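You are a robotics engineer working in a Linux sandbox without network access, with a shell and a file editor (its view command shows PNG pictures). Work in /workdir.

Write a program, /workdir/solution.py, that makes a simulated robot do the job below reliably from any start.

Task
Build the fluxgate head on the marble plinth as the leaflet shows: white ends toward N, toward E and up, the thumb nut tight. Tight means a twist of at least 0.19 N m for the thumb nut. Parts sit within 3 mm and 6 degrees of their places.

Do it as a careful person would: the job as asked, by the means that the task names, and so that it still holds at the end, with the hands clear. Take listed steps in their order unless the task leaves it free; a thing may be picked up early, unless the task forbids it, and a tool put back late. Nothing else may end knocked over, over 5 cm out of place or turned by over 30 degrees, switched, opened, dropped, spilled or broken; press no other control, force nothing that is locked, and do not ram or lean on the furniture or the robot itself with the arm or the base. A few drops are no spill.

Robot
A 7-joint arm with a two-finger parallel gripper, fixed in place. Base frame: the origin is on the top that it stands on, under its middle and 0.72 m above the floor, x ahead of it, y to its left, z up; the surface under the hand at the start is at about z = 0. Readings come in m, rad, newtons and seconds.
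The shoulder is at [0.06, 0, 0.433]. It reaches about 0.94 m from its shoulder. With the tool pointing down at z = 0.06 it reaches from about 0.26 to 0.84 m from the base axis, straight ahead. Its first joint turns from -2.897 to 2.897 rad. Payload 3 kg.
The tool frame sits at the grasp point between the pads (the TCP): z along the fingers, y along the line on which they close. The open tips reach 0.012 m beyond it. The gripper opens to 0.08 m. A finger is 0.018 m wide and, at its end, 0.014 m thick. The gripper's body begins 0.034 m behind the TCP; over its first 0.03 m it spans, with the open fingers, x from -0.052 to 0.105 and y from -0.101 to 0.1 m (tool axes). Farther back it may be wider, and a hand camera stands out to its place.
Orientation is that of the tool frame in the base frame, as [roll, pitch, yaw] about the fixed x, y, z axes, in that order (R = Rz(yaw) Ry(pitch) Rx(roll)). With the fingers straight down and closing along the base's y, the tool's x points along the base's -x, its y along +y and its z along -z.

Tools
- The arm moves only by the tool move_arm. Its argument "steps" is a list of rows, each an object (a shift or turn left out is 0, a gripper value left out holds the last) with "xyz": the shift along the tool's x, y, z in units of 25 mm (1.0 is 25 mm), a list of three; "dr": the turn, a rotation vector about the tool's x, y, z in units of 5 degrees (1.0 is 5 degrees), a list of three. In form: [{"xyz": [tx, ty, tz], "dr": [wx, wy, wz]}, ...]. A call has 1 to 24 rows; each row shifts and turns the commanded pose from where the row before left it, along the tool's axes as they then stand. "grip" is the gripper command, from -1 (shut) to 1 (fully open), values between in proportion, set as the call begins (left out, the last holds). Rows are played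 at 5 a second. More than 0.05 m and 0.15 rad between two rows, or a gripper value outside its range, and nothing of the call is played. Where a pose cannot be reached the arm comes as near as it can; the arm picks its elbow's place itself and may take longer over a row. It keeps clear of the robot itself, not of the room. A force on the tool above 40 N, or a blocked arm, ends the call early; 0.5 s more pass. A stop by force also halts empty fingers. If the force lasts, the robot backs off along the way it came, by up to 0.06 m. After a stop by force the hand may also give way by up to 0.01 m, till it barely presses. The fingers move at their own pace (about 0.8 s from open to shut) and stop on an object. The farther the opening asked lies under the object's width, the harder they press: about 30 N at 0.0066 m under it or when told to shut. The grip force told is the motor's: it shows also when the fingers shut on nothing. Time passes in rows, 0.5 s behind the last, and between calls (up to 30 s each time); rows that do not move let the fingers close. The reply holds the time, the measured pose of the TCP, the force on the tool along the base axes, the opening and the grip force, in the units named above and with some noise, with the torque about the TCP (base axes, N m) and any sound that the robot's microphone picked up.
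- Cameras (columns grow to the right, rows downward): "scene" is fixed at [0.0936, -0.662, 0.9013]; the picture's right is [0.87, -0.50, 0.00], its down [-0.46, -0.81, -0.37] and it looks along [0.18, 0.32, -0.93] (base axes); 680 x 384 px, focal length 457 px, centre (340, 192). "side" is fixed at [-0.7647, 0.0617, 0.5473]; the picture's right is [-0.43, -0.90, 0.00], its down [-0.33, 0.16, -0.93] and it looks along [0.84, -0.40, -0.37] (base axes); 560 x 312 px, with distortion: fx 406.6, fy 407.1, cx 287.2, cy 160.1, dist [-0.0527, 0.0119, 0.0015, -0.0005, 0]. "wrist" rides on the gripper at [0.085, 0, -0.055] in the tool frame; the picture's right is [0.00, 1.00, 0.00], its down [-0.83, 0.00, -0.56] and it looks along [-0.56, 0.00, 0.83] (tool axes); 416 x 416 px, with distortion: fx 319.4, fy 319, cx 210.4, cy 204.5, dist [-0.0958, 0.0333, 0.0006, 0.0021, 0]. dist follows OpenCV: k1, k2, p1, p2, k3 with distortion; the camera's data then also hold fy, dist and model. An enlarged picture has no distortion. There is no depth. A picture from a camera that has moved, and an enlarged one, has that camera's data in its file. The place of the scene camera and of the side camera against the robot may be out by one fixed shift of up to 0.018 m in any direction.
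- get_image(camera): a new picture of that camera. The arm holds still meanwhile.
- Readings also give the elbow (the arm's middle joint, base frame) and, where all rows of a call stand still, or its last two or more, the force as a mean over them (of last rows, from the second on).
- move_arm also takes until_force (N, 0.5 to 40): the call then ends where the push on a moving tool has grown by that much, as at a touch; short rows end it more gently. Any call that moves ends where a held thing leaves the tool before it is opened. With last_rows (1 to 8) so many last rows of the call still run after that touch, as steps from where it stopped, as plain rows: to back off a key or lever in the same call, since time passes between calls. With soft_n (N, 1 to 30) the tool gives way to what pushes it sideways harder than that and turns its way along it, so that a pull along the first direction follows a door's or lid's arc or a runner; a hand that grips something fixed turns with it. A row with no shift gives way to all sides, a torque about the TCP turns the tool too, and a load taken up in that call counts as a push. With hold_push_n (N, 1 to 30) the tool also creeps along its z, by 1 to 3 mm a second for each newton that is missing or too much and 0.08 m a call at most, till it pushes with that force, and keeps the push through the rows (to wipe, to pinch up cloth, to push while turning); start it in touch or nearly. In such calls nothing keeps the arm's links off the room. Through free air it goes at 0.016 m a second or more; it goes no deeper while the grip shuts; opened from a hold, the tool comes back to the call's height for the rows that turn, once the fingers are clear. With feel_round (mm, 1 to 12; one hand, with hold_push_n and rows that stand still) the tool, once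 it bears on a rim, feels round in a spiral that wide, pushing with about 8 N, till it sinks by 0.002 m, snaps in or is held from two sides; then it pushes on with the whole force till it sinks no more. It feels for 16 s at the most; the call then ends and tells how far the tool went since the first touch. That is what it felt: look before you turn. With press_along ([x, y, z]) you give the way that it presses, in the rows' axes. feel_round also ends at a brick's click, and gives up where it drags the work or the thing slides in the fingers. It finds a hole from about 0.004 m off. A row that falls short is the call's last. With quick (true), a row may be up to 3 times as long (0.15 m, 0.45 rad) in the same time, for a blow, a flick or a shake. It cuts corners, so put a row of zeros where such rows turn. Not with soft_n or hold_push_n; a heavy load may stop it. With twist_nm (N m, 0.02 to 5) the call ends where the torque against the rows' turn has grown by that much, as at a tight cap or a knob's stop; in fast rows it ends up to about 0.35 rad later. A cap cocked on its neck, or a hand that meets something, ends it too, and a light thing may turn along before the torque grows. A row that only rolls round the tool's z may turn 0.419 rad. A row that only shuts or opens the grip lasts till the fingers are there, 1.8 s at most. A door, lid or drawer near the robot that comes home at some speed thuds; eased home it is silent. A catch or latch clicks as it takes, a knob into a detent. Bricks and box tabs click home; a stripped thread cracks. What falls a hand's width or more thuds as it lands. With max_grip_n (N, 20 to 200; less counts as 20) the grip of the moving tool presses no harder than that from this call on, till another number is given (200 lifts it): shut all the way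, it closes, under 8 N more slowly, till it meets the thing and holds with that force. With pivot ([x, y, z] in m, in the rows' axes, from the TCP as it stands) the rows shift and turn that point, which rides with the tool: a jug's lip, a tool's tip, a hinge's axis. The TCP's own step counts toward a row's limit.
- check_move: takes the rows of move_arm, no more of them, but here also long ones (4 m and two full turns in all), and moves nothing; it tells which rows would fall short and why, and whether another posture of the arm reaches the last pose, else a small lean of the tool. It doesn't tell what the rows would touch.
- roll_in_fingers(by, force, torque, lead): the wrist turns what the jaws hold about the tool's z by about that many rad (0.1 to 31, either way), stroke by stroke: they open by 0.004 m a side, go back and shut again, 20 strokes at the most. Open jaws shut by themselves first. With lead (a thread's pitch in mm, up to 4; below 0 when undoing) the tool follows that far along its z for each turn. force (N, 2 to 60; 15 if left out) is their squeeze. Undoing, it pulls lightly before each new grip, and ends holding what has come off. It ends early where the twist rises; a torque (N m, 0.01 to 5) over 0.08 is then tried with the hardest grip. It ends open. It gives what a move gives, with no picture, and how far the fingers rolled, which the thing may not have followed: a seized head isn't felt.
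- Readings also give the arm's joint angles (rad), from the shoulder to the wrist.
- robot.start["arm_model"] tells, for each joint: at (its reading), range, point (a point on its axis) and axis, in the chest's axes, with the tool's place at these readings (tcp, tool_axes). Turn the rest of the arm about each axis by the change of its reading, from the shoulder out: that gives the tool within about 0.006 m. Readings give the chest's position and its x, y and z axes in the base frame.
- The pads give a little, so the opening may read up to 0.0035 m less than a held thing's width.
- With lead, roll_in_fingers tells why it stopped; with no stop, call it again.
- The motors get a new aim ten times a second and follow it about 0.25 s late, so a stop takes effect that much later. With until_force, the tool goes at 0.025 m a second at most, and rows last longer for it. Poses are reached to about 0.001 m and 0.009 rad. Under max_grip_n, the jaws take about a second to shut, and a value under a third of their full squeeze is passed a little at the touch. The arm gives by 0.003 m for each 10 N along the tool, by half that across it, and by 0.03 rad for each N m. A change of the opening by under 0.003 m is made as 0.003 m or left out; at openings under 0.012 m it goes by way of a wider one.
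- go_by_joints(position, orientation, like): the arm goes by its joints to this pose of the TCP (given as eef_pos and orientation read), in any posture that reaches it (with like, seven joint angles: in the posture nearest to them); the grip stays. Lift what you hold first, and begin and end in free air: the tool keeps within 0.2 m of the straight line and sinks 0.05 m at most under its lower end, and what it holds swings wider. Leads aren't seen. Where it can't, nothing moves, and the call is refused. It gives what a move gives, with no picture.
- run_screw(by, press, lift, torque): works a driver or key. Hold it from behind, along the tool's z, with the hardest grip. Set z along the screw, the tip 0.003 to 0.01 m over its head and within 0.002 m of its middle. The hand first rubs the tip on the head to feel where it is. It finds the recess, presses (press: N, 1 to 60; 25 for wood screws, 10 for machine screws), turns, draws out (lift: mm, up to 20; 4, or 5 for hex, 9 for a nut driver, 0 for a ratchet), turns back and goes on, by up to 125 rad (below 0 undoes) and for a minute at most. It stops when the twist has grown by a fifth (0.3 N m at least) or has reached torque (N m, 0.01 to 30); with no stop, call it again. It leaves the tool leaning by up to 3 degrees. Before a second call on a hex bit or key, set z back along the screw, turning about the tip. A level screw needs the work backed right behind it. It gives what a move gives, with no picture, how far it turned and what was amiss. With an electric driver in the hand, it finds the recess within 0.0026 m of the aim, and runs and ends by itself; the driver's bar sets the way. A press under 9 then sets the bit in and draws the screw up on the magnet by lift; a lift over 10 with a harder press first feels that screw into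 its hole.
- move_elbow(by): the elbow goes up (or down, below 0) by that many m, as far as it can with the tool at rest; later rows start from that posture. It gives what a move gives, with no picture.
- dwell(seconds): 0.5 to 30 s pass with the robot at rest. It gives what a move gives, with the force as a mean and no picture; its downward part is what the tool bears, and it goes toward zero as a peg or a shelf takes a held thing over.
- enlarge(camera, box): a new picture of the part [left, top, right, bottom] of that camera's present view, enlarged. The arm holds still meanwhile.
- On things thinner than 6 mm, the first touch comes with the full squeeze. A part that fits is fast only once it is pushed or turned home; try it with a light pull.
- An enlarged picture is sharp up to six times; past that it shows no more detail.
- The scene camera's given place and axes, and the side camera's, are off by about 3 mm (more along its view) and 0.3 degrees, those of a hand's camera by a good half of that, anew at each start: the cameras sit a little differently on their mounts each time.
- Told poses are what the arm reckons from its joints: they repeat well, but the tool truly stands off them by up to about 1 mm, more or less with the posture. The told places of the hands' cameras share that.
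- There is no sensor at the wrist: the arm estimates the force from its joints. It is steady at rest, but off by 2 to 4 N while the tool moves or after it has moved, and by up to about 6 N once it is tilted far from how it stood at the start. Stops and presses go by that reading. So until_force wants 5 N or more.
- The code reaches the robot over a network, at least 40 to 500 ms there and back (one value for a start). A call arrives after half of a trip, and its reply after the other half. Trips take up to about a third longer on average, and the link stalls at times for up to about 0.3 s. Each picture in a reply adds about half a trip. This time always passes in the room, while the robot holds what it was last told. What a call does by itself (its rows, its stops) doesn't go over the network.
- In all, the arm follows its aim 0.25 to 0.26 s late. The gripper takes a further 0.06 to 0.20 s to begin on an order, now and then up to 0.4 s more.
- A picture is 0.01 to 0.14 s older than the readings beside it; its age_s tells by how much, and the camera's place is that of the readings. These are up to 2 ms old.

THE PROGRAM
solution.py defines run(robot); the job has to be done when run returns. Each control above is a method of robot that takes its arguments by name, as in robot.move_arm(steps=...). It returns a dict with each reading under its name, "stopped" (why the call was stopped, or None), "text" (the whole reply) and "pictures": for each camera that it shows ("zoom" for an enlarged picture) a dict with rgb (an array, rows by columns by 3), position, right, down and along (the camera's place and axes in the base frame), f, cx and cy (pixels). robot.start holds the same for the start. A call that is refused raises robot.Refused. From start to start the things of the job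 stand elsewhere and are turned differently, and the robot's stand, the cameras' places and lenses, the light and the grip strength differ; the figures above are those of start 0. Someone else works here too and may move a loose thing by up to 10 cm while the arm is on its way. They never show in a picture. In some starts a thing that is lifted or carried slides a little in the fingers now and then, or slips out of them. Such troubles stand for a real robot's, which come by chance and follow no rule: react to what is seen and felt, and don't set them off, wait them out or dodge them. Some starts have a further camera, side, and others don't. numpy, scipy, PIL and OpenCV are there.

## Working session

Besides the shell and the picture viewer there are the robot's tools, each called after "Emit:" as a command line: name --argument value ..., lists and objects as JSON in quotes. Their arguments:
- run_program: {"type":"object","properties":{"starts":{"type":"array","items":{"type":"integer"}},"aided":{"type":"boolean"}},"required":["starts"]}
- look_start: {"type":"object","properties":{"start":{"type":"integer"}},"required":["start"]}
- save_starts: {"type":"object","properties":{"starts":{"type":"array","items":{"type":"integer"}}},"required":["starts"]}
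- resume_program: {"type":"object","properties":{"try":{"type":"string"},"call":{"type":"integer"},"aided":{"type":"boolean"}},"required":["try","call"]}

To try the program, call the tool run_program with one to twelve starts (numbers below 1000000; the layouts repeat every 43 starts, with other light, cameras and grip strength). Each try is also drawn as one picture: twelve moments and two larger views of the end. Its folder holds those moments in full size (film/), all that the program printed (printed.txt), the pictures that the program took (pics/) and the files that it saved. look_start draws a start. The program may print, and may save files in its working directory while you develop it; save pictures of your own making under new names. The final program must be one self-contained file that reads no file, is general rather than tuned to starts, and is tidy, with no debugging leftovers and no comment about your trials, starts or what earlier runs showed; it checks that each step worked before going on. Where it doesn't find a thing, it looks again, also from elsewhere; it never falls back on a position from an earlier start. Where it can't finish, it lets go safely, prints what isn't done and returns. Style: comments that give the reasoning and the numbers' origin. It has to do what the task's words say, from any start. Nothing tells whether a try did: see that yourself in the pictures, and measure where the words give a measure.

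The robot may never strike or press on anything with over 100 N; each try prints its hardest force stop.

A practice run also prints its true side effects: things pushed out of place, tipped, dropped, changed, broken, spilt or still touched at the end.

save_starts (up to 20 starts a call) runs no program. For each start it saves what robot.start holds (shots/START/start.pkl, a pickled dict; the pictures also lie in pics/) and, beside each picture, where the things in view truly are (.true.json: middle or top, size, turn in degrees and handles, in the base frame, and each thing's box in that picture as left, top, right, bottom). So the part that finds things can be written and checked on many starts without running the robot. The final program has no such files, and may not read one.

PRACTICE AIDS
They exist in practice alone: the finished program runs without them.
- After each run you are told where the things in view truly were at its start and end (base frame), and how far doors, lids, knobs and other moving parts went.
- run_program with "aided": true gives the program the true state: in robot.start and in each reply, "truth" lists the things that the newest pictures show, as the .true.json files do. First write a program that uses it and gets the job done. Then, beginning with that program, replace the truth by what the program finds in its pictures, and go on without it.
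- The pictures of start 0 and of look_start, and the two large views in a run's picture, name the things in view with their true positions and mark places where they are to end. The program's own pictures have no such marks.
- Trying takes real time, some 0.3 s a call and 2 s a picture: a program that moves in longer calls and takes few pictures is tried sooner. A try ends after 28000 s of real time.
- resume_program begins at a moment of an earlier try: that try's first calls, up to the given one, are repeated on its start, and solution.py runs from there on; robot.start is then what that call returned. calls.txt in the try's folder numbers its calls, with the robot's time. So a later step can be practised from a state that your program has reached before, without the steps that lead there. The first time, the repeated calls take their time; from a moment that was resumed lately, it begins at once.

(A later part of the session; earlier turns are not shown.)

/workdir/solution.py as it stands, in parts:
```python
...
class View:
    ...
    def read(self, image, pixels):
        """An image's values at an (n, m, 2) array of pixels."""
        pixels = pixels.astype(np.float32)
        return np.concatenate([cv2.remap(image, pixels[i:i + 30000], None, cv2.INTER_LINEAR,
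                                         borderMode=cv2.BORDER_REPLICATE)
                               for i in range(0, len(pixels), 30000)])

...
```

Emit:
run_program --starts '[407,408,409,410,411,412,413,414,415,416,417,418]'

```text
start 407: the program ran to its end; ended at 485 s after 222 calls; force stops 0; side effects: none; picture: runs/075_start407/film.png
truly, at the start (base frame, m): marble plinth middle [0.515, -0.275, 0.05], turned 117.0 degrees; fluxgate sensor middle [0.274, -0.219, 0.008], turned -35.0 degrees; fluxgate sensor middle [0.192, -0.272, 0.008], turned -105.0 degrees; fluxgate sensor middle [0.58, -0.106, 0.043], turned -32.0 degrees; clamp strap middle [0.727, -0.2, 0.019], turned 75.0 degrees; thumb nut middle [0.388, -0.076, 0.007], turned -27.0 degrees; leaflet middle [0.459, 0.113, 0.133], turned -17.0 degrees; sensor block middle [0.58, -0.106, 0.01], turned -32.0 degrees
truly, at the end (base frame, m): marble plinth middle [0.515, -0.275, 0.05], turned 117.0 degrees; fluxgate sensor middle [0.516, -0.275, 0.052], turned -153.0 degrees; fluxgate sensor middle [0.515, -0.275, 0.069], turned 117.0 degrees; fluxgate sensor middle [0.47, -0.26, 0.082], turned -49.0 degrees; clamp strap middle [0.513, -0.275, 0.082], turned 162.0 degrees; thumb nut middle [0.561, -0.289, 0.093], turned -54.0 degrees; sensor block middle [0.58, -0.106, 0.01], turned -32.0 degrees; strap rest middle [0.727, -0.202, 0.007], turned 75.0 degrees; leaflet middle [0.459, 0.113, 0.133], turned -17.0 degrees
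The head is built and the thumb nut is tight.

start 408: the simulator could not run this start; take another

start 409: the program ran to its end; ended at 530 s after 224 calls; force stops 0; side effects: none; picture: runs/075_start409/film.png
truly, at the start (base frame, m): marble plinth middle [0.453, 0.139, 0.05], turned -89.0 degrees; fluxgate sensor middle [0.563, 0.32, 0.008], turned -51.0 degrees; fluxgate sensor middle [0.315, 0.164, 0.008], turned 119.0 degrees; fluxgate sensor middle [0.453, 0.287, 0.043], turned -9.0 degrees; clamp strap middle [0.687, 0.334, 0.019], turned 63.0 degrees; thumb nut middle [0.767, 0.238, 0.007], turned 4.0 degrees; leaflet middle [0.469, 0.518, 0.133], turned 8.0 degrees; sensor block middle [0.453, 0.287, 0.01], turned -9.0 degrees
truly, at the end (base frame, m): marble plinth middle [0.453, 0.139, 0.05], turned -89.0 degrees; fluxgate sensor middle [0.453, 0.139, 0.052], turned 1.0 degrees; fluxgate sensor middle [0.453, 0.139, 0.069], turned -89.0 degrees; fluxgate sensor middle [0.487, 0.106, 0.082], turned -41.0 degrees; clamp strap middle [0.454, 0.137, 0.082], turned -44.0 degrees; thumb nut middle [0.419, 0.173, 0.093], turned -7.0 degrees; sensor block middle [0.453, 0.287, 0.01], turned -9.0 degrees; leaflet middle [0.469, 0.518, 0.133], turned 8.0 degrees; strap rest middle [0.686, 0.332, 0.007], turned 63.0 degrees
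The head is built and the thumb nut is tight.

start 410: the program ran to its end; ended at 515 s after 219 calls; force stops 0; side effects: none; picture: runs/075_start410/film.png
truly, at the start (base frame, m): marble plinth middle [0.178, 0.469, 0.05], turned 47.0 degrees; fluxgate sensor middle [0.328, 0.433, 0.008], turned -150.0 degrees; fluxgate sensor middle [0.22, 0.342, 0.008], turned 62.0 degrees; fluxgate sensor middle [0.301, 0.569, 0.043], turned 70.0 degrees; clamp strap middle [0.555, 0.566, 0.019], turned 120.0 degrees; thumb nut middle [0.389, 0.488, 0.007], turned 152.0 degrees; sensor block middle [0.301, 0.569, 0.01], turned 70.0 degrees
truly, at the end (base frame, m): marble plinth middle [0.178, 0.469, 0.05], turned 47.0 degrees; fluxgate sensor middle [0.178, 0.469, 0.052], turned 137.0 degrees; fluxgate sensor middle [0.178, 0.469, 0.069], turned 47.0 degrees; fluxgate sensor middle [0.177, 0.517, 0.082], turned 87.0 degrees; clamp strap middle [0.178, 0.471, 0.082], turned 92.0 degrees; thumb nut middle [0.18, 0.421, 0.093], turned 165.0 degrees; sensor block middle [0.301, 0.569, 0.01], turned 70.0 degrees; leaflet middle [0.035, 0.67, 0.133], turned 44.0 degrees; strap rest middle [0.556, 0.564, 0.007], turned 120.0 degrees
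The head is built and the thumb nut is tight.

start 411: the program ran to its end; ended at 560 s after 266 calls; force stops 0; side effects: none; picture: runs/075_start411/film.png
truly, at the start (base frame, m): marble plinth middle [0.293, -0.372, 0.05], turned -143.0 degrees; fluxgate sensor middle [0.112, -0.245, 0.008], turned -146.0 degrees; fluxgate sensor middle [0.146, -0.325, 0.008], turned 12.0 degrees; fluxgate sensor middle [0.473, -0.416, 0.043], turned -31.0 degrees; clamp strap middle [0.301, -0.612, 0.019], turned 54.0 degrees; thumb nut middle [0.102, -0.451, 0.007], turned 89.0 degrees; leaflet middle [0.407, -0.088, 0.133], turned -45.0 degrees
truly, at the end (base frame, m): marble plinth middle [0.293, -0.371, 0.05], turned -143.0 degrees; fluxgate sensor middle [0.293, -0.372, 0.052], turned -53.0 degrees; fluxgate sensor middle [0.292, -0.371, 0.069], turned -143.0 degrees; fluxgate sensor middle [0.286, -0.418, 0.082], turned -39.0 degrees; clamp strap middle [0.293, -0.374, 0.082], turned -98.0 degrees; thumb nut middle [0.3, -0.324, 0.093], turned 102.0 degrees; sensor block middle [0.473, -0.416, 0.01], turned -31.0 degrees; leaflet middle [0.407, -0.088, 0.133], turned -45.0 degrees; strap rest middle [0.3, -0.614, 0.007], turned 54.0 degrees
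Once more: the thumb nut has moved.
The head is built and the thumb nut is tight.

start 412: the program ran to its end; ended at 530 s after 216 calls; force stops 0; side effects: none; picture: runs/075_start412/film.png
truly, at the start (base frame, m): marble plinth middle [0.554, 0.049, 0.05], turned -5.0 degrees; fluxgate sensor middle [0.43, -0.036, 0.008], turned 97.0 degrees; fluxgate sensor middle [0.492, 0.225, 0.008], turned -173.0 degrees; fluxgate sensor middle [0.679, 0.092, 0.043], turned 2.0 degrees; clamp strap middle [0.772, 0.131, 0.019], turned 107.0 degrees; thumb nut middle [0.478, 0.171, 0.007], turned 30.0 degrees; sensor block middle [0.679, 0.092, 0.01], turned 2.0 degrees
truly, at the end (base frame, m): marble plinth middle [0.553, 0.049, 0.05], turned -5.0 degrees; fluxgate sensor middle [0.553, 0.049, 0.052], turned 85.0 degrees; fluxgate sensor middle [0.553, 0.049, 0.069], turned -5.0 degrees; fluxgate sensor middle [0.59, 0.08, 0.082], turned -3.0 degrees; clamp strap middle [0.555, 0.05, 0.082], turned 40.0 degrees; thumb nut middle [0.516, 0.018, 0.093], turned 18.0 degrees; sensor block middle [0.679, 0.092, 0.01], turned 2.0 degrees; strap rest middle [0.772, 0.129, 0.007], turned 107.0 degrees; leaflet middle [0.444, 0.432, 0.133], turned 2.0 degrees
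The head is built and the thumb nut is tight.

start 413: the program ran to its end; ended at 596 s after 277 calls; force stops 0; side effects: none; picture: runs/075_start413/film.png
truly, at the start (base frame, m): marble plinth middle [0.522, 0.42, 0.05], turned 167.0 degrees; fluxgate sensor middle [0.264, 0.317, 0.008], turned 121.0 degrees; fluxgate sensor middle [0.358, 0.521, 0.008], turned 16.0 degrees; fluxgate sensor middle [0.449, 0.575, 0.043], turned 37.0 degrees; clamp strap middle [0.625, 0.554, 0.019], turned 152.0 degrees; thumb nut middle [0.544, 0.65, 0.007], turned -37.0 degrees; leaflet middle [0.142, 0.601, 0.133], turned 29.0 degrees; sensor block middle [0.449, 0.575, 0.01], turned 37.0 degrees
truly, at the end (base frame, m): marble plinth middle [0.523, 0.42, 0.05], turned 167.0 degrees; fluxgate sensor middle [0.522, 0.42, 0.052], turned -103.0 degrees; fluxgate sensor middle [0.523, 0.42, 0.069], turned 167.0 degrees; fluxgate sensor middle [0.482, 0.394, 0.082], turned 25.0 degrees; clamp strap middle [0.52, 0.419, 0.082], turned -148.0 degrees; thumb nut middle [0.563, 0.445, 0.093], turned -55.0 degrees; strap rest middle [0.627, 0.553, 0.007], turned 154.0 degrees; sensor block middle [0.449, 0.575, 0.01], turned 37.0 degrees
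Once more: the hand did not get through: stopped in row 1: the held thing left the tool; the commanded pose is now the measured one.
Once more: the arm did not get there: the held thing left the tool; the commanded pose is now the measured one.
The head is built and the thumb nut is tight.

start 414: the program ran to its end; ended at 561 s after 222 calls; force stops 0; side effects: none; picture: runs/075_start414/film.png
truly, at the start (base frame, m): marble plinth middle [0.436, 0.278, 0.05], turned 39.0 degrees; fluxgate sensor middle [0.285, 0.234, 0.008], turned 146.0 degrees; fluxgate sensor middle [0.244, 0.133, 0.008], turned 123.0 degrees; fluxgate sensor middle [0.588, 0.36, 0.043], turned 66.0 degrees; clamp strap middle [0.671, 0.423, 0.019], turned 129.0 degrees; thumb nut middle [0.562, 0.424, 0.007], turned 155.0 degrees; sensor block middle [0.588, 0.36, 0.01], turned 66.0 degrees
truly, at the end (base frame, m): marble plinth middle [0.435, 0.277, 0.05], turned 39.0 degrees; fluxgate sensor middle [0.435, 0.278, 0.052], turned 129.0 degrees; fluxgate sensor middle [0.435, 0.277, 0.069], turned 39.0 degrees; fluxgate sensor middle [0.44, 0.325, 0.082], turned 74.0 degrees; clamp strap middle [0.436, 0.28, 0.082], turned 84.0 degrees; thumb nut middle [0.43, 0.229, 0.093], turned 143.0 degrees; sensor block middle [0.588, 0.36, 0.01], turned 67.0 degrees; leaflet middle [0.316, 0.557, 0.133], turned 27.0 degrees; strap rest middle [0.672, 0.421, 0.007], turned 129.0 degrees
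The head is built and the thumb nut is tight.

start 415: the program ran to its end; ended at 575 s after 226 calls; force stops 0; side effects: none; picture: runs/075_start415/film.png
truly, at the start (base frame, m): marble plinth middle [0.423, 0.32, 0.05], turned -108.0 degrees; fluxgate sensor middle [0.221, 0.228, 0.008], turned -133.0 degrees; fluxgate sensor middle [0.279, 0.433, 0.008], turned 179.0 degrees; fluxgate sensor middle [0.364, 0.484, 0.043], turned 12.0 degrees; clamp strap middle [0.54, 0.436, 0.019], turned 137.0 degrees; thumb nut middle [0.188, 0.293, 0.007], turned 49.0 degrees; leaflet middle [0.109, 0.559, 0.133], turned 37.0 degrees; sensor block middle [0.364, 0.484, 0.01], turned 12.0 degrees; strap rest middle [0.541, 0.434, 0.007], turned 137.0 degrees
truly, at the end (base frame, m): marble plinth middle [0.423, 0.321, 0.05], turned -108.0 degrees; fluxgate sensor middle [0.424, 0.321, 0.052], turned -18.0 degrees; fluxgate sensor middle [0.423, 0.321, 0.069], turned -108.0 degrees; fluxgate sensor middle [0.445, 0.278, 0.082], turned -6.0 degrees; clamp strap middle [0.425, 0.318, 0.082], turned -63.0 degrees; thumb nut middle [0.402, 0.363, 0.093], turned 19.0 degrees; sensor block middle [0.364, 0.484, 0.01], turned 12.0 degrees; strap rest middle [0.541, 0.434, 0.007], turned 137.0 degrees; leaflet middle [0.109, 0.559, 0.133], turned 37.0 degrees
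The head is built and the thumb nut is tight.

start 416: the program ran to its end; ended at 548 s after 244 calls; force stops 0; side effects: none; picture: runs/075_start416/film.png
truly, at the start (base frame, m): marble plinth middle [0.311, -0.426, 0.05], turned 162.0 degrees; fluxgate sensor middle [0.231, -0.261, 0.008], turned 120.0 degrees; fluxgate sensor middle [0.528, -0.327, 0.008], turned 154.0 degrees; fluxgate sensor middle [0.517, -0.395, 0.043], turned -25.0 degrees; clamp strap middle [0.518, -0.557, 0.019], turned 67.0 degrees; thumb nut middle [0.48, -0.462, 0.007], turned -96.0 degrees; leaflet middle [0.579, -0.152, 0.133], turned -32.0 degrees; sensor block middle [0.517, -0.395, 0.01], turned -25.0 degrees
truly, at the end (base frame, m): marble plinth middle [0.311, -0.425, 0.05], turned 162.0 degrees; fluxgate sensor middle [0.311, -0.426, 0.052], turned -108.0 degrees; fluxgate sensor middle [0.311, -0.426, 0.069], turned 162.0 degrees; fluxgate sensor middle [0.268, -0.448, 0.082], turned -44.0 degrees; clamp strap middle [0.31, -0.427, 0.082], turned -152.0 degrees; thumb nut middle [0.354, -0.403, 0.093], turned -100.0 degrees; sensor block middle [0.517, -0.395, 0.01], turned -25.0 degrees; strap rest middle [0.517, -0.558, 0.007], turned 67.0 degrees; leaflet middle [0.579, -0.152, 0.133], turned -32.0 degrees
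Once more: the thumb nut has moved.
The head is built and the thumb nut is tight.

start 417: the program ran to its end; ended at 1079 s after 495 calls; force stops 0; side effects: none; picture: runs/075_start417/film.png
truly, at the start (base frame, m): marble plinth middle [0.244, -0.361, 0.05], turned 129.0 degrees; fluxgate sensor middle [0.127, -0.23, 0.008], turned 50.0 degrees; fluxgate sensor middle [0.152, -0.535, 0.008], turned 58.0 degrees; fluxgate sensor middle [0.376, -0.508, 0.043], turned -37.0 degrees; clamp strap middle [0.431, -0.579, 0.019], turned 58.0 degrees; thumb nut middle [0.218, -0.638, 0.007], turned 18.0 degrees; leaflet middle [0.465, -0.262, 0.133], turned -52.0 degrees
truly, at the end (base frame, m): marble plinth middle [0.176, -0.343, 0.05], turned 127.0 degrees; fluxgate sensor middle [0.176, -0.342, 0.052], turned -142.0 degrees; fluxgate sensor middle [0.176, -0.343, 0.069], turned 128.0 degrees; fluxgate sensor middle [0.128, -0.336, 0.082], turned -59.0 degrees; clamp strap middle [0.173, -0.342, 0.082], turned 172.0 degrees; thumb nut middle [0.223, -0.349, 0.093], turned -32.0 degrees; leaflet middle [0.465, -0.262, 0.133], turned -52.0 degrees; sensor block middle [0.376, -0.507, 0.01], turned -37.0 degrees; strap rest middle [0.43, -0.581, 0.007], turned 58.0 degrees
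Once more: the plinth was not where it had been.
Once more: the hand did not get through: stopped in row 1: the held thing left the tool; the commanded pose is now the measured one.
Once more: the hand did not get through: stopped in row 4: the held thing left the tool; the commanded pose is now the measured one.
Once more: the hand did not get through: stopped in row 4: the held thing left the tool; the commanded pose is now the measured one.
Once more: the thumb nut does not sit square in the fingers.
The head is built and the thumb nut is tight.

start 418: the program ran to its end; ended at 543 s after 248 calls; force stops 0; side effects: none; picture: runs/075_start418/film.png
truly, at the start (base frame, m): marble plinth middle [0.453, 0.231, 0.05], turned -167.0 degrees; fluxgate sensor middle [0.588, 0.09, 0.008], turned 161.0 degrees; fluxgate sensor middle [0.324, 0.272, 0.008], turned -73.0 degrees; fluxgate sensor middle [0.646, 0.301, 0.043], turned 29.0 degrees; clamp strap middle [0.69, 0.189, 0.019], turned 64.0 degrees; thumb nut middle [0.678, -0.004, 0.007], turned -65.0 degrees; sensor block middle [0.646, 0.301, 0.01], turned 29.0 degrees; strap rest middle [0.689, 0.187, 0.007], turned 64.0 degrees; leaflet middle [0.546, 0.477, 0.133], turned -1.0 degrees
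truly, at the end (base frame, m): marble plinth middle [0.453, 0.232, 0.05], turned -167.0 degrees; fluxgate sensor middle [0.453, 0.232, 0.052], turned -77.0 degrees; fluxgate sensor middle [0.453, 0.232, 0.069], turned -167.0 degrees; fluxgate sensor middle [0.427, 0.191, 0.082], turned 26.0 degrees; clamp strap middle [0.451, 0.229, 0.082], turned -122.0 degrees; thumb nut middle [0.478, 0.272, 0.093], turned -43.0 degrees; leaflet middle [0.546, 0.477, 0.133], turned -1.0 degrees; sensor block middle [0.646, 0.301, 0.01], turned 29.0 degrees; strap rest middle [0.689, 0.187, 0.007], turned 64.0 degrees
Once more: the red sensor has moved.
The head is built and the thumb nut is tight.
```

```bash
cd /workdir; ls -la runs/075_start408 2>&1 | head; tail -n 3 runs/075_start408/calls.txt 2>&1; ls runs/075_start408/pics 2>/dev/null | tail -n 3; df -h /workdir | tail -n 1; cmp solution.py runs/075_start407/solution.py && echo same
```

```text
ls: cannot access 'runs/075_start408': No such file or directory
tail: cannot open 'runs/075_start408/calls.txt' for reading: No such file or directory
/dev/vda        252G  8.4G   73G  11% /
same
```

Emit:
run_program --starts '[419,420,421,422,423,424,425,426,428,430,451,437]'

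```text
start 419: the program ran to its end; ended at 575 s after 248 calls; force stops 0; side effects: none; picture: runs/076_start419/film.png
truly, at the start (base frame, m): marble plinth middle [0.569, 0.224, 0.05], turned -83.0 degrees; fluxgate sensor middle [0.42, 0.371, 0.008], turned -137.0 degrees; fluxgate sensor middle [0.376, 0.21, 0.008], turned 151.0 degrees; fluxgate sensor middle [0.63, 0.395, 0.043], turned 8.0 degrees; clamp strap middle [0.712, 0.246, 0.019], turned 107.0 degrees; thumb nut middle [0.541, 0.442, 0.007], turned -87.0 degrees; leaflet middle [0.336, 0.536, 0.133], turned 13.0 degrees; sensor block middle [0.63, 0.395, 0.01], turned 8.0 degrees
truly, at the end (base frame, m): marble plinth middle [0.568, 0.223, 0.05], turned -82.0 degrees; fluxgate sensor middle [0.569, 0.223, 0.052], turned 8.0 degrees; fluxgate sensor middle [0.569, 0.223, 0.069], turned -82.0 degrees; fluxgate sensor middle [0.606, 0.194, 0.082], turned 4.0 degrees; clamp strap middle [0.569, 0.222, 0.082], turned -37.0 degrees; thumb nut middle [0.53, 0.252, 0.093], turned -102.0 degrees; sensor block middle [0.63, 0.395, 0.01], turned 8.0 degrees; strap rest middle [0.712, 0.245, 0.007], turned 109.0 degrees; leaflet middle [0.336, 0.536, 0.133], turned 13.0 degrees
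Once more: the hand did not get through: stopped in row 5: the held thing left the tool; the commanded pose is now the measured one.
The head is built and the thumb nut is tight.

start 420: the program ran to its end; ended at 651 s after 278 calls; force stops 0; side effects: none; picture: runs/076_start420/film.png
truly, at the start (base frame, m): marble plinth middle [0.134, 0.483, 0.05], turned 67.0 degrees; fluxgate sensor middle [0.108, 0.325, 0.008], turned 70.0 degrees; fluxgate sensor middle [0.254, 0.406, 0.008], turned 47.0 degrees; fluxgate sensor middle [0.205, 0.635, 0.043], turned 90.0 degrees; clamp strap middle [0.281, 0.75, 0.019], turned 163.0 degrees; thumb nut middle [0.186, 0.701, 0.007], turned -80.0 degrees
truly, at the end (base frame, m): marble plinth middle [0.134, 0.482, 0.05], turned 67.0 degrees; fluxgate sensor middle [0.134, 0.483, 0.052], turned 157.0 degrees; fluxgate sensor middle [0.134, 0.483, 0.069], turned 67.0 degrees; fluxgate sensor middle [0.116, 0.527, 0.082], turned 97.0 degrees; clamp strap middle [0.132, 0.484, 0.082], turned 112.0 degrees; thumb nut middle [0.152, 0.438, 0.093], turned -87.0 degrees; sensor block middle [0.205, 0.635, 0.01], turned 90.0 degrees; leaflet middle [-0.153, 0.469, 0.133], turned 76.0 degrees; strap rest middle [0.285, 0.757, 0.007], turned 169.0 degrees
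Once more: the red sensor has moved.
Once more: the hand did not get through: stopped in row 3: the held thing left the tool; the commanded pose is now the measured one.
The head is built and the thumb nut is tight.

start 421: the program ran to its end; ended at 504 s after 217 calls; force stops 0; side effects: none; picture: runs/076_start421/film.png
truly, at the start (base frame, m): marble plinth middle [0.463, 0.47, 0.05], turned -152.0 degrees; fluxgate sensor middle [0.385, 0.296, 0.008], turned -56.0 degrees; fluxgate sensor middle [0.274, 0.417, 0.008], turned -174.0 degrees; fluxgate sensor middle [0.529, 0.621, 0.043], turned 38.0 degrees; clamp strap middle [0.625, 0.494, 0.019], turned 141.0 degrees; thumb nut middle [0.566, 0.574, 0.007], turned -154.0 degrees; leaflet middle [0.31, 0.657, 0.133], turned 33.0 degrees
truly, at the end (base frame, m): marble plinth middle [0.463, 0.47, 0.05], turned -152.0 degrees; fluxgate sensor middle [0.463, 0.47, 0.052], turned -62.0 degrees; fluxgate sensor middle [0.463, 0.47, 0.069], turned -152.0 degrees; fluxgate sensor middle [0.449, 0.425, 0.082], turned 37.0 degrees; clamp strap middle [0.463, 0.468, 0.082], turned -107.0 degrees; thumb nut middle [0.477, 0.516, 0.093], turned -166.0 degrees; sensor block middle [0.529, 0.621, 0.01], turned 38.0 degrees; leaflet middle [0.31, 0.657, 0.133], turned 33.0 degrees; strap rest middle [0.627, 0.493, 0.007], turned 141.0 degrees
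The head is built and the thumb nut is tight.

start 422: the program ran to its end; ended at 586 s after 226 calls; force stops 0; side effects: none; picture: runs/076_start422/film.png
truly, at the start (base frame, m): marble plinth middle [0.347, -0.225, 0.05], turned -133.0 degrees; fluxgate sensor middle [0.217, -0.367, 0.008], turned 116.0 degrees; fluxgate sensor middle [0.17, -0.238, 0.008], turned -99.0 degrees; fluxgate sensor middle [0.557, -0.301, 0.043], turned -10.0 degrees; clamp strap middle [0.484, -0.419, 0.019], turned 61.0 degrees; thumb nut middle [0.281, -0.493, 0.007], turned -5.0 degrees; leaflet middle [0.438, -0.004, 0.133], turned -27.0 degrees; sensor block middle [0.557, -0.301, 0.01], turned -10.0 degrees; strap rest middle [0.483, -0.421, 0.007], turned 61.0 degrees
truly, at the end (base frame, m): marble plinth middle [0.347, -0.225, 0.05], turned -133.0 degrees; fluxgate sensor middle [0.347, -0.225, 0.052], turned -42.0 degrees; fluxgate sensor middle [0.347, -0.225, 0.069], turned -132.0 degrees; fluxgate sensor middle [0.349, -0.273, 0.082], turned -24.0 degrees; clamp strap middle [0.348, -0.227, 0.082], turned -87.0 degrees; thumb nut middle [0.345, -0.177, 0.093], turned 31.0 degrees; leaflet middle [0.438, -0.004, 0.133], turned -27.0 degrees; sensor block middle [0.557, -0.301, 0.01], turned -10.0 degrees; strap rest middle [0.483, -0.421, 0.007], turned 61.0 degrees
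The head is built and the thumb nut is tight.

start 423: the program ran to its end; ended at 481 s after 219 calls; force stops 0; side effects: none; picture: runs/076_start423/film.png
truly, at the start (base frame, m): marble plinth middle [0.321, 0.324, 0.05], turned -124.0 degrees; fluxgate sensor middle [0.507, 0.307, 0.008], turned -99.0 degrees; fluxgate sensor middle [0.377, 0.121, 0.008], turned -40.0 degrees; fluxgate sensor middle [0.414, 0.503, 0.043], turned 96.0 degrees; clamp strap middle [0.543, 0.468, 0.019], turned 179.0 degrees; thumb nut middle [0.44, 0.421, 0.007], turned 78.0 degrees
truly, at the end (base frame, m): marble plinth middle [0.32, 0.324, 0.05], turned -124.0 degrees; fluxgate sensor middle [0.32, 0.324, 0.052], turned -34.0 degrees; fluxgate sensor middle [0.321, 0.324, 0.069], turned -124.0 degrees; fluxgate sensor middle [0.33, 0.277, 0.082], turned 90.0 degrees; clamp strap middle [0.321, 0.322, 0.082], turned -78.0 degrees; thumb nut middle [0.311, 0.371, 0.093], turned 78.0 degrees; leaflet middle [0.172, 0.498, 0.133], turned 63.0 degrees; sensor block middle [0.414, 0.503, 0.01], turned 96.0 degrees; strap rest middle [0.546, 0.468, 0.007], turned 179.0 degrees
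The head is built and the thumb nut is tight.

start 424: the program ran to its end; ended at 573 s after 222 calls; force stops 0; side effects: none; picture: runs/076_start424/film.png
truly, at the start (base frame, m): marble plinth middle [0.465, -0.02, 0.05], turned 2.0 degrees; fluxgate sensor middle [0.307, 0.022, 0.008], turned 117.0 degrees; fluxgate sensor middle [0.283, -0.217, 0.008], turned -47.0 degrees; fluxgate sensor middle [0.623, -0.026, 0.043], turned -18.0 degrees; clamp strap middle [0.741, -0.094, 0.019], turned 86.0 degrees; thumb nut middle [0.323, -0.108, 0.007], turned 40.0 degrees; leaflet middle [0.505, 0.224, 0.133], turned 6.0 degrees; sensor block middle [0.623, -0.026, 0.01], turned -18.0 degrees; strap rest middle [0.741, -0.096, 0.007], turned 86.0 degrees
truly, at the end (base frame, m): marble plinth middle [0.465, -0.02, 0.05], turned 2.0 degrees; fluxgate sensor middle [0.465, -0.02, 0.052], turned 92.0 degrees; fluxgate sensor middle [0.465, -0.019, 0.069], turned 2.0 degrees; fluxgate sensor middle [0.498, 0.015, 0.082], turned -15.0 degrees; clamp strap middle [0.466, -0.018, 0.082], turned 47.0 degrees; thumb nut middle [0.432, -0.055, 0.093], turned -39.0 degrees; sensor block middle [0.623, -0.026, 0.01], turned -18.0 degrees; leaflet middle [0.505, 0.224, 0.133], turned 6.0 degrees; strap rest middle [0.741, -0.096, 0.007], turned 86.0 degrees
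The head is built and the thumb nut is tight.

start 425: the program ran to its end; ended at 505 s after 228 calls; force stops 0; side effects: none; picture: runs/076_start425/film.png
truly, at the start (base frame, m): marble plinth middle [0.066, -0.477, 0.05], turned -66.0 degrees; fluxgate sensor middle [-0.047, -0.323, 0.008], turned -161.0 degrees; fluxgate sensor middle [0.005, -0.233, 0.008], turned 166.0 degrees; fluxgate sensor middle [0.218, -0.639, 0.043], turned -63.0 degrees; clamp strap middle [0.086, -0.771, 0.019], turned 29.0 degrees; thumb nut middle [0.029, -0.631, 0.007], turned -165.0 degrees; leaflet middle [0.328, -0.317, 0.133], turned -77.0 degrees; sensor block middle [0.218, -0.639, 0.01], turned -63.0 degrees; strap rest middle [0.084, -0.772, 0.007], turned 29.0 degrees
truly, at the end (base frame, m): marble plinth middle [0.066, -0.476, 0.05], turned -66.0 degrees; fluxgate sensor middle [0.066, -0.477, 0.052], turned 24.0 degrees; fluxgate sensor middle [0.066, -0.476, 0.069], turned -66.0 degrees; fluxgate sensor middle [0.111, -0.494, 0.082], turned -71.0 degrees; clamp strap middle [0.067, -0.478, 0.082], turned -21.0 degrees; thumb nut middle [0.021, -0.459, 0.093], turned 178.0 degrees; sensor block middle [0.218, -0.639, 0.01], turned -63.0 degrees; leaflet middle [0.328, -0.317, 0.133], turned -77.0 degrees; strap rest middle [0.084, -0.772, 0.007], turned 29.0 degrees
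The head is built and the thumb nut is tight.

start 426: the program ran to its end; ended at 762 s after 325 calls; force stops 0; side effects: none; picture: runs/076_start426/film.png
truly, at the start (base frame, m): marble plinth middle [0.453, -0.122, 0.05], turned 116.0 degrees; fluxgate sensor middle [0.194, -0.062, 0.008], turned -58.0 degrees; fluxgate sensor middle [0.282, -0.191, 0.008], turned -29.0 degrees; fluxgate sensor middle [0.589, -0.041, 0.043], turned 26.0 degrees; clamp strap middle [0.629, -0.153, 0.019], turned 129.0 degrees; thumb nut middle [0.408, 0.066, 0.007], turned -89.0 degrees; leaflet middle [0.433, 0.238, 0.133], turned 14.0 degrees; sensor block middle [0.589, -0.041, 0.01], turned 26.0 degrees
truly, at the end (base frame, m): marble plinth middle [0.452, -0.122, 0.05], turned 116.0 degrees; fluxgate sensor middle [0.452, -0.122, 0.052], turned -154.0 degrees; fluxgate sensor middle [0.452, -0.122, 0.069], turned 116.0 degrees; fluxgate sensor middle [0.407, -0.106, 0.082], turned 0.0 degrees; clamp strap middle [0.451, -0.121, 0.082], turned 160.0 degrees; thumb nut middle [0.498, -0.138, 0.093], turned -133.0 degrees; sensor block middle [0.589, -0.041, 0.01], turned 26.0 degrees; strap rest middle [0.631, -0.155, 0.007], turned 129.0 degrees; leaflet middle [0.433, 0.238, 0.133], turned 14.0 degrees
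Once more: the hand did not get through: stopped in row 4: the held thing left the tool; the commanded pose is now the measured one.
Once more: the hand did not get through: stopped in row 2: the held thing left the tool; the commanded pose is now the measured one.
The head is built and the thumb nut is tight.

start 428: the program ran to its end; ended at 592 s after 248 calls; force stops 0; side effects: none; picture: runs/076_start428/film.png
truly, at the start (base frame, m): marble plinth middle [0.25, -0.389, 0.05], turned 58.0 degrees; fluxgate sensor middle [0.006, -0.363, 0.008], turned -28.0 degrees; fluxgate sensor middle [0.098, -0.285, 0.008], turned 99.0 degrees; fluxgate sensor middle [0.305, -0.251, 0.043], turned -1.0 degrees; clamp strap middle [0.507, -0.414, 0.019], turned 31.0 degrees; thumb nut middle [0.301, -0.527, 0.007], turned -152.0 degrees; sensor block middle [0.305, -0.251, 0.01], turned -1.0 degrees; strap rest middle [0.505, -0.415, 0.007], turned 31.0 degrees
truly, at the end (base frame, m): marble plinth middle [0.25, -0.389, 0.05], turned 58.0 degrees; fluxgate sensor middle [0.25, -0.389, 0.052], turned 148.0 degrees; fluxgate sensor middle [0.25, -0.389, 0.069], turned 58.0 degrees; fluxgate sensor middle [0.238, -0.342, 0.082], turned -17.0 degrees; clamp strap middle [0.249, -0.387, 0.082], turned 103.0 degrees; thumb nut middle [0.261, -0.436, 0.093], turned -171.0 degrees; sensor block middle [0.305, -0.251, 0.01], turned -1.0 degrees; strap rest middle [0.505, -0.415, 0.007], turned 31.0 degrees; leaflet middle [0.378, -0.076, 0.133], turned -33.0 degrees
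Once more: the red sensor has moved.
The head is built and the thumb nut is tight.

start 430: the program ran to its end; ended at 677 s after 279 calls; force stops 0; side effects: none; picture: runs/076_start430/film.png
truly, at the start (base frame, m): marble plinth middle [0.201, -0.457, 0.05], turned -46.0 degrees; fluxgate sensor middle [0.073, -0.234, 0.008], turned 84.0 degrees; fluxgate sensor middle [0.283, -0.294, 0.008], turned 44.0 degrees; fluxgate sensor middle [0.382, -0.425, 0.043], turned -34.0 degrees; clamp strap middle [0.404, -0.504, 0.019], turned 27.0 degrees; thumb nut middle [0.163, -0.201, 0.007], turned 93.0 degrees; sensor block middle [0.382, -0.425, 0.01], turned -34.0 degrees; strap rest middle [0.402, -0.505, 0.007], turned 27.0 degrees
truly, at the end (base frame, m): marble plinth middle [0.201, -0.457, 0.05], turned -46.0 degrees; fluxgate sensor middle [0.201, -0.457, 0.052], turned 44.0 degrees; fluxgate sensor middle [0.201, -0.457, 0.069], turned -46.0 degrees; fluxgate sensor middle [0.249, -0.458, 0.082], turned -51.0 degrees; clamp strap middle [0.203, -0.457, 0.082], turned -2.0 degrees; thumb nut middle [0.153, -0.456, 0.093], turned -3.0 degrees; sensor block middle [0.382, -0.425, 0.01], turned -34.0 degrees; strap rest middle [0.402, -0.505, 0.007], turned 27.0 degrees; leaflet middle [0.497, -0.236, 0.133], turned -66.0 degrees
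Once more: the hand did not get through: stopped in row 5: the held thing left the tool; the commanded pose is now the measured one.
The head is built and the thumb nut is tight.

start 451: the program ran to its end; ended at 490 s after 225 calls; force stops 0; side effects: none; picture: runs/076_start451/film.png
truly, at the start (base frame, m): marble plinth middle [0.447, 0.107, 0.05], turned -127.0 degrees; fluxgate sensor middle [0.48, -0.051, 0.008], turned -180.0 degrees; fluxgate sensor middle [0.268, -0.063, 0.008], turned 0.0 degrees; fluxgate sensor middle [0.638, 0.08, 0.043], turned 43.0 degrees; clamp strap middle [0.708, 0.226, 0.019], turned 115.0 degrees; thumb nut middle [0.609, -0.031, 0.007], turned -167.0 degrees; sensor block middle [0.638, 0.08, 0.01], turned 43.0 degrees
truly, at the end (base frame, m): marble plinth middle [0.447, 0.107, 0.05], turned -127.0 degrees; fluxgate sensor middle [0.447, 0.107, 0.052], turned -36.0 degrees; fluxgate sensor middle [0.447, 0.107, 0.069], turned -126.0 degrees; fluxgate sensor middle [0.454, 0.06, 0.082], turned 52.0 degrees; clamp strap middle [0.447, 0.105, 0.082], turned -81.0 degrees; thumb nut middle [0.44, 0.155, 0.093], turned -153.0 degrees; leaflet middle [0.359, 0.365, 0.133], turned 12.0 degrees; sensor block middle [0.638, 0.08, 0.01], turned 43.0 degrees; strap rest middle [0.709, 0.224, 0.007], turned 115.0 degrees
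The head is built and the thumb nut is tight.

start 437: the program ran to its end; ended at 646 s after 273 calls; force stops 0; side effects: none; picture: runs/076_start437/film.png
truly, at the start (base frame, m): marble plinth middle [0.349, -0.37, 0.05], turned -177.0 degrees; fluxgate sensor middle [0.3, -0.211, 0.008], turned 174.0 degrees; fluxgate sensor middle [0.192, -0.349, 0.008], turned -150.0 degrees; fluxgate sensor middle [0.54, -0.217, 0.043], turned 1.0 degrees; clamp strap middle [0.638, -0.267, 0.019], turned 100.0 degrees; thumb nut middle [0.229, -0.141, 0.007], turned -179.0 degrees; leaflet middle [0.408, 0.028, 0.133], turned -16.0 degrees; sensor block middle [0.54, -0.217, 0.01], turned 1.0 degrees
truly, at the end (base frame, m): marble plinth middle [0.349, -0.37, 0.05], turned -177.0 degrees; fluxgate sensor middle [0.349, -0.37, 0.052], turned -86.0 degrees; fluxgate sensor middle [0.349, -0.37, 0.069], turned -177.0 degrees; fluxgate sensor middle [0.317, -0.406, 0.082], turned -27.0 degrees; clamp strap middle [0.348, -0.372, 0.082], turned -131.0 degrees; thumb nut middle [0.381, -0.334, 0.093], turned 82.0 degrees; sensor block middle [0.54, -0.217, 0.01], turned 1.0 degrees; strap rest middle [0.638, -0.269, 0.007], turned 100.0 degrees; leaflet middle [0.408, 0.028, 0.133], turned -16.0 degrees
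Once more: the hand did not get through: stopped in row 3: the held thing left the tool; the commanded pose is now the measured one.
The head is built and the thumb nut is tight.
```

```bash
cd /workdir && cmp solution.py runs/076_start437/solution.py && echo "same as tested"; wc -l solution.py; grep -nE "open\(|pickle|truth|imwrite|TODO|debug|trial|start [0-9]|runs?/" solution.py; grep -nE "^(import|from) " solution.py; sed -n 1,14p solution.py; python - <<'E'
import ast,re
s=open('/workdir/solution.py').read(); t=ast.parse(s)
names=[n.name for n in ast.walk(t) if isinstance(n,(ast.FunctionDef,ast.ClassDef))]+[x.id for n in t.body if isinstance(n,ast.Assign) for y in n.targets for x in ast.walk(y) if isinstance(x,ast.Name)]
print('unused:',[n for n in set(names) if len(re.findall(r'\b'+n+r'\b',s))<2])
E
echo slips: $(grep -l "left the tool" runs/07[56]_*/printed.txt | wc -l) done: $(grep -l "The head is built" runs/07[56]_*/printed.txt | wc -l)
```

```text
same as tested
1822 solution.py
15:import itertools
16:import math
17:from collections import namedtuple
18:from contextlib import suppress
19:from functools import lru_cache
21:import cv2
22:import numpy as np
23:from numpy.linalg import inv, norm
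24:from scipy.ndimage import percentile_filter
25:from scipy.optimize import least_squares
26:from scipy.spatial import ConvexHull
27:from scipy.spatial.transform import Rotation
"""Builds the fluxgate head on its marble plinth.

The leaflet's order is kept: red sensor (white end to N), green sensor (white
end to E), blue sensor (white end up), clamp strap, thumb nut.

Every thing has a small solid model. The scene camera tells roughly where a
thing is; the hand's camera then fits the model's outline to a few tenths of a
millimetre. A held part and its seat are measured in the same pictures just
before it goes in, so errors of the camera's mount, of the arm's joints and of
the grip drop out. The same models keep the hand and the arm off the room.

Poses are 4x4 matrices in the base frame. Lengths are in m, but for the
models' own measures, which are in mm.
"""
unused: []
slips: 7 done: 23
```

View /workdir/runs/076_start420/film.png

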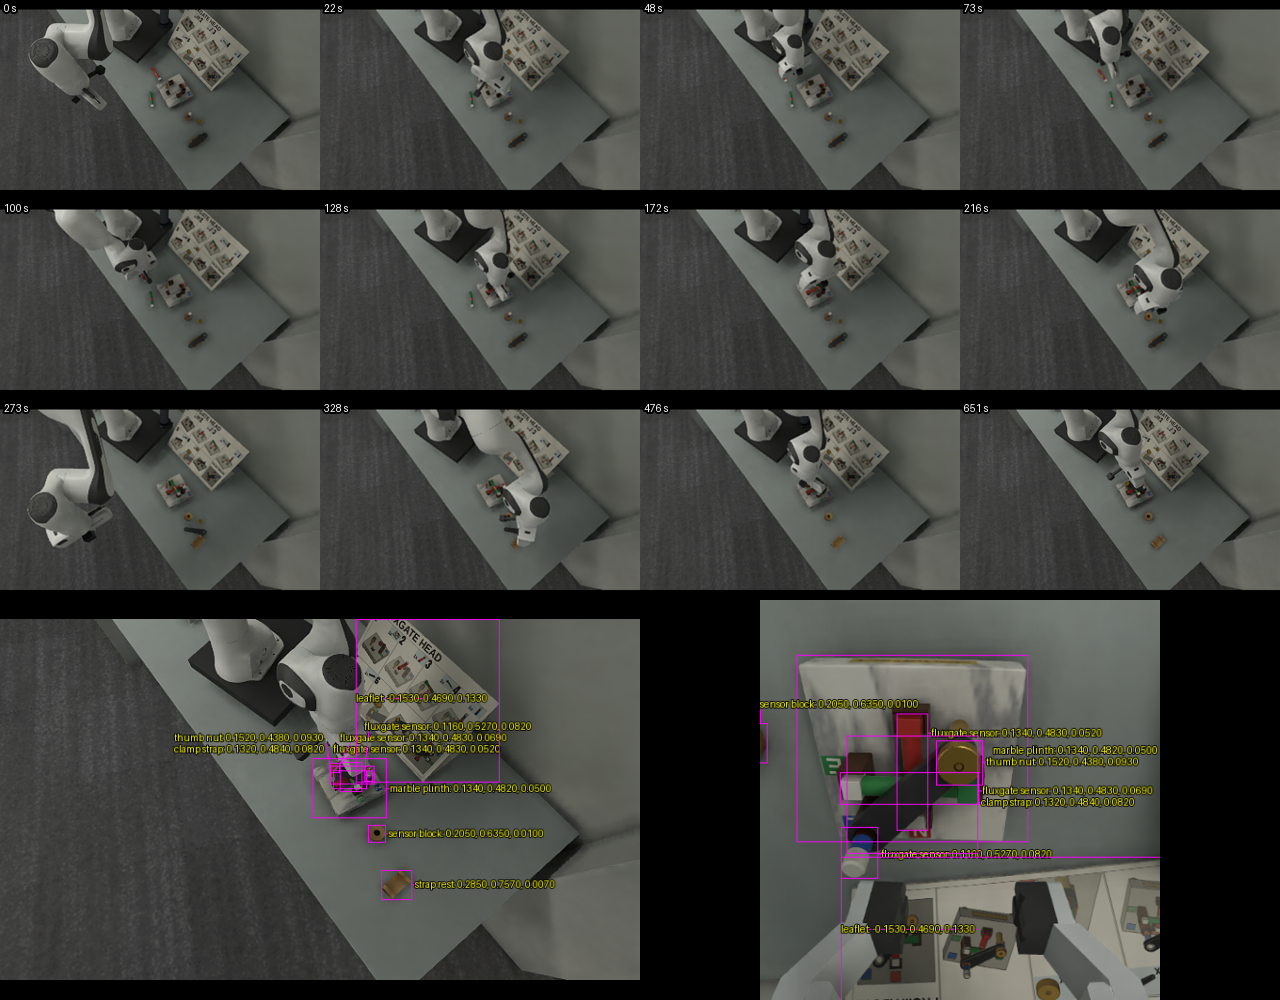

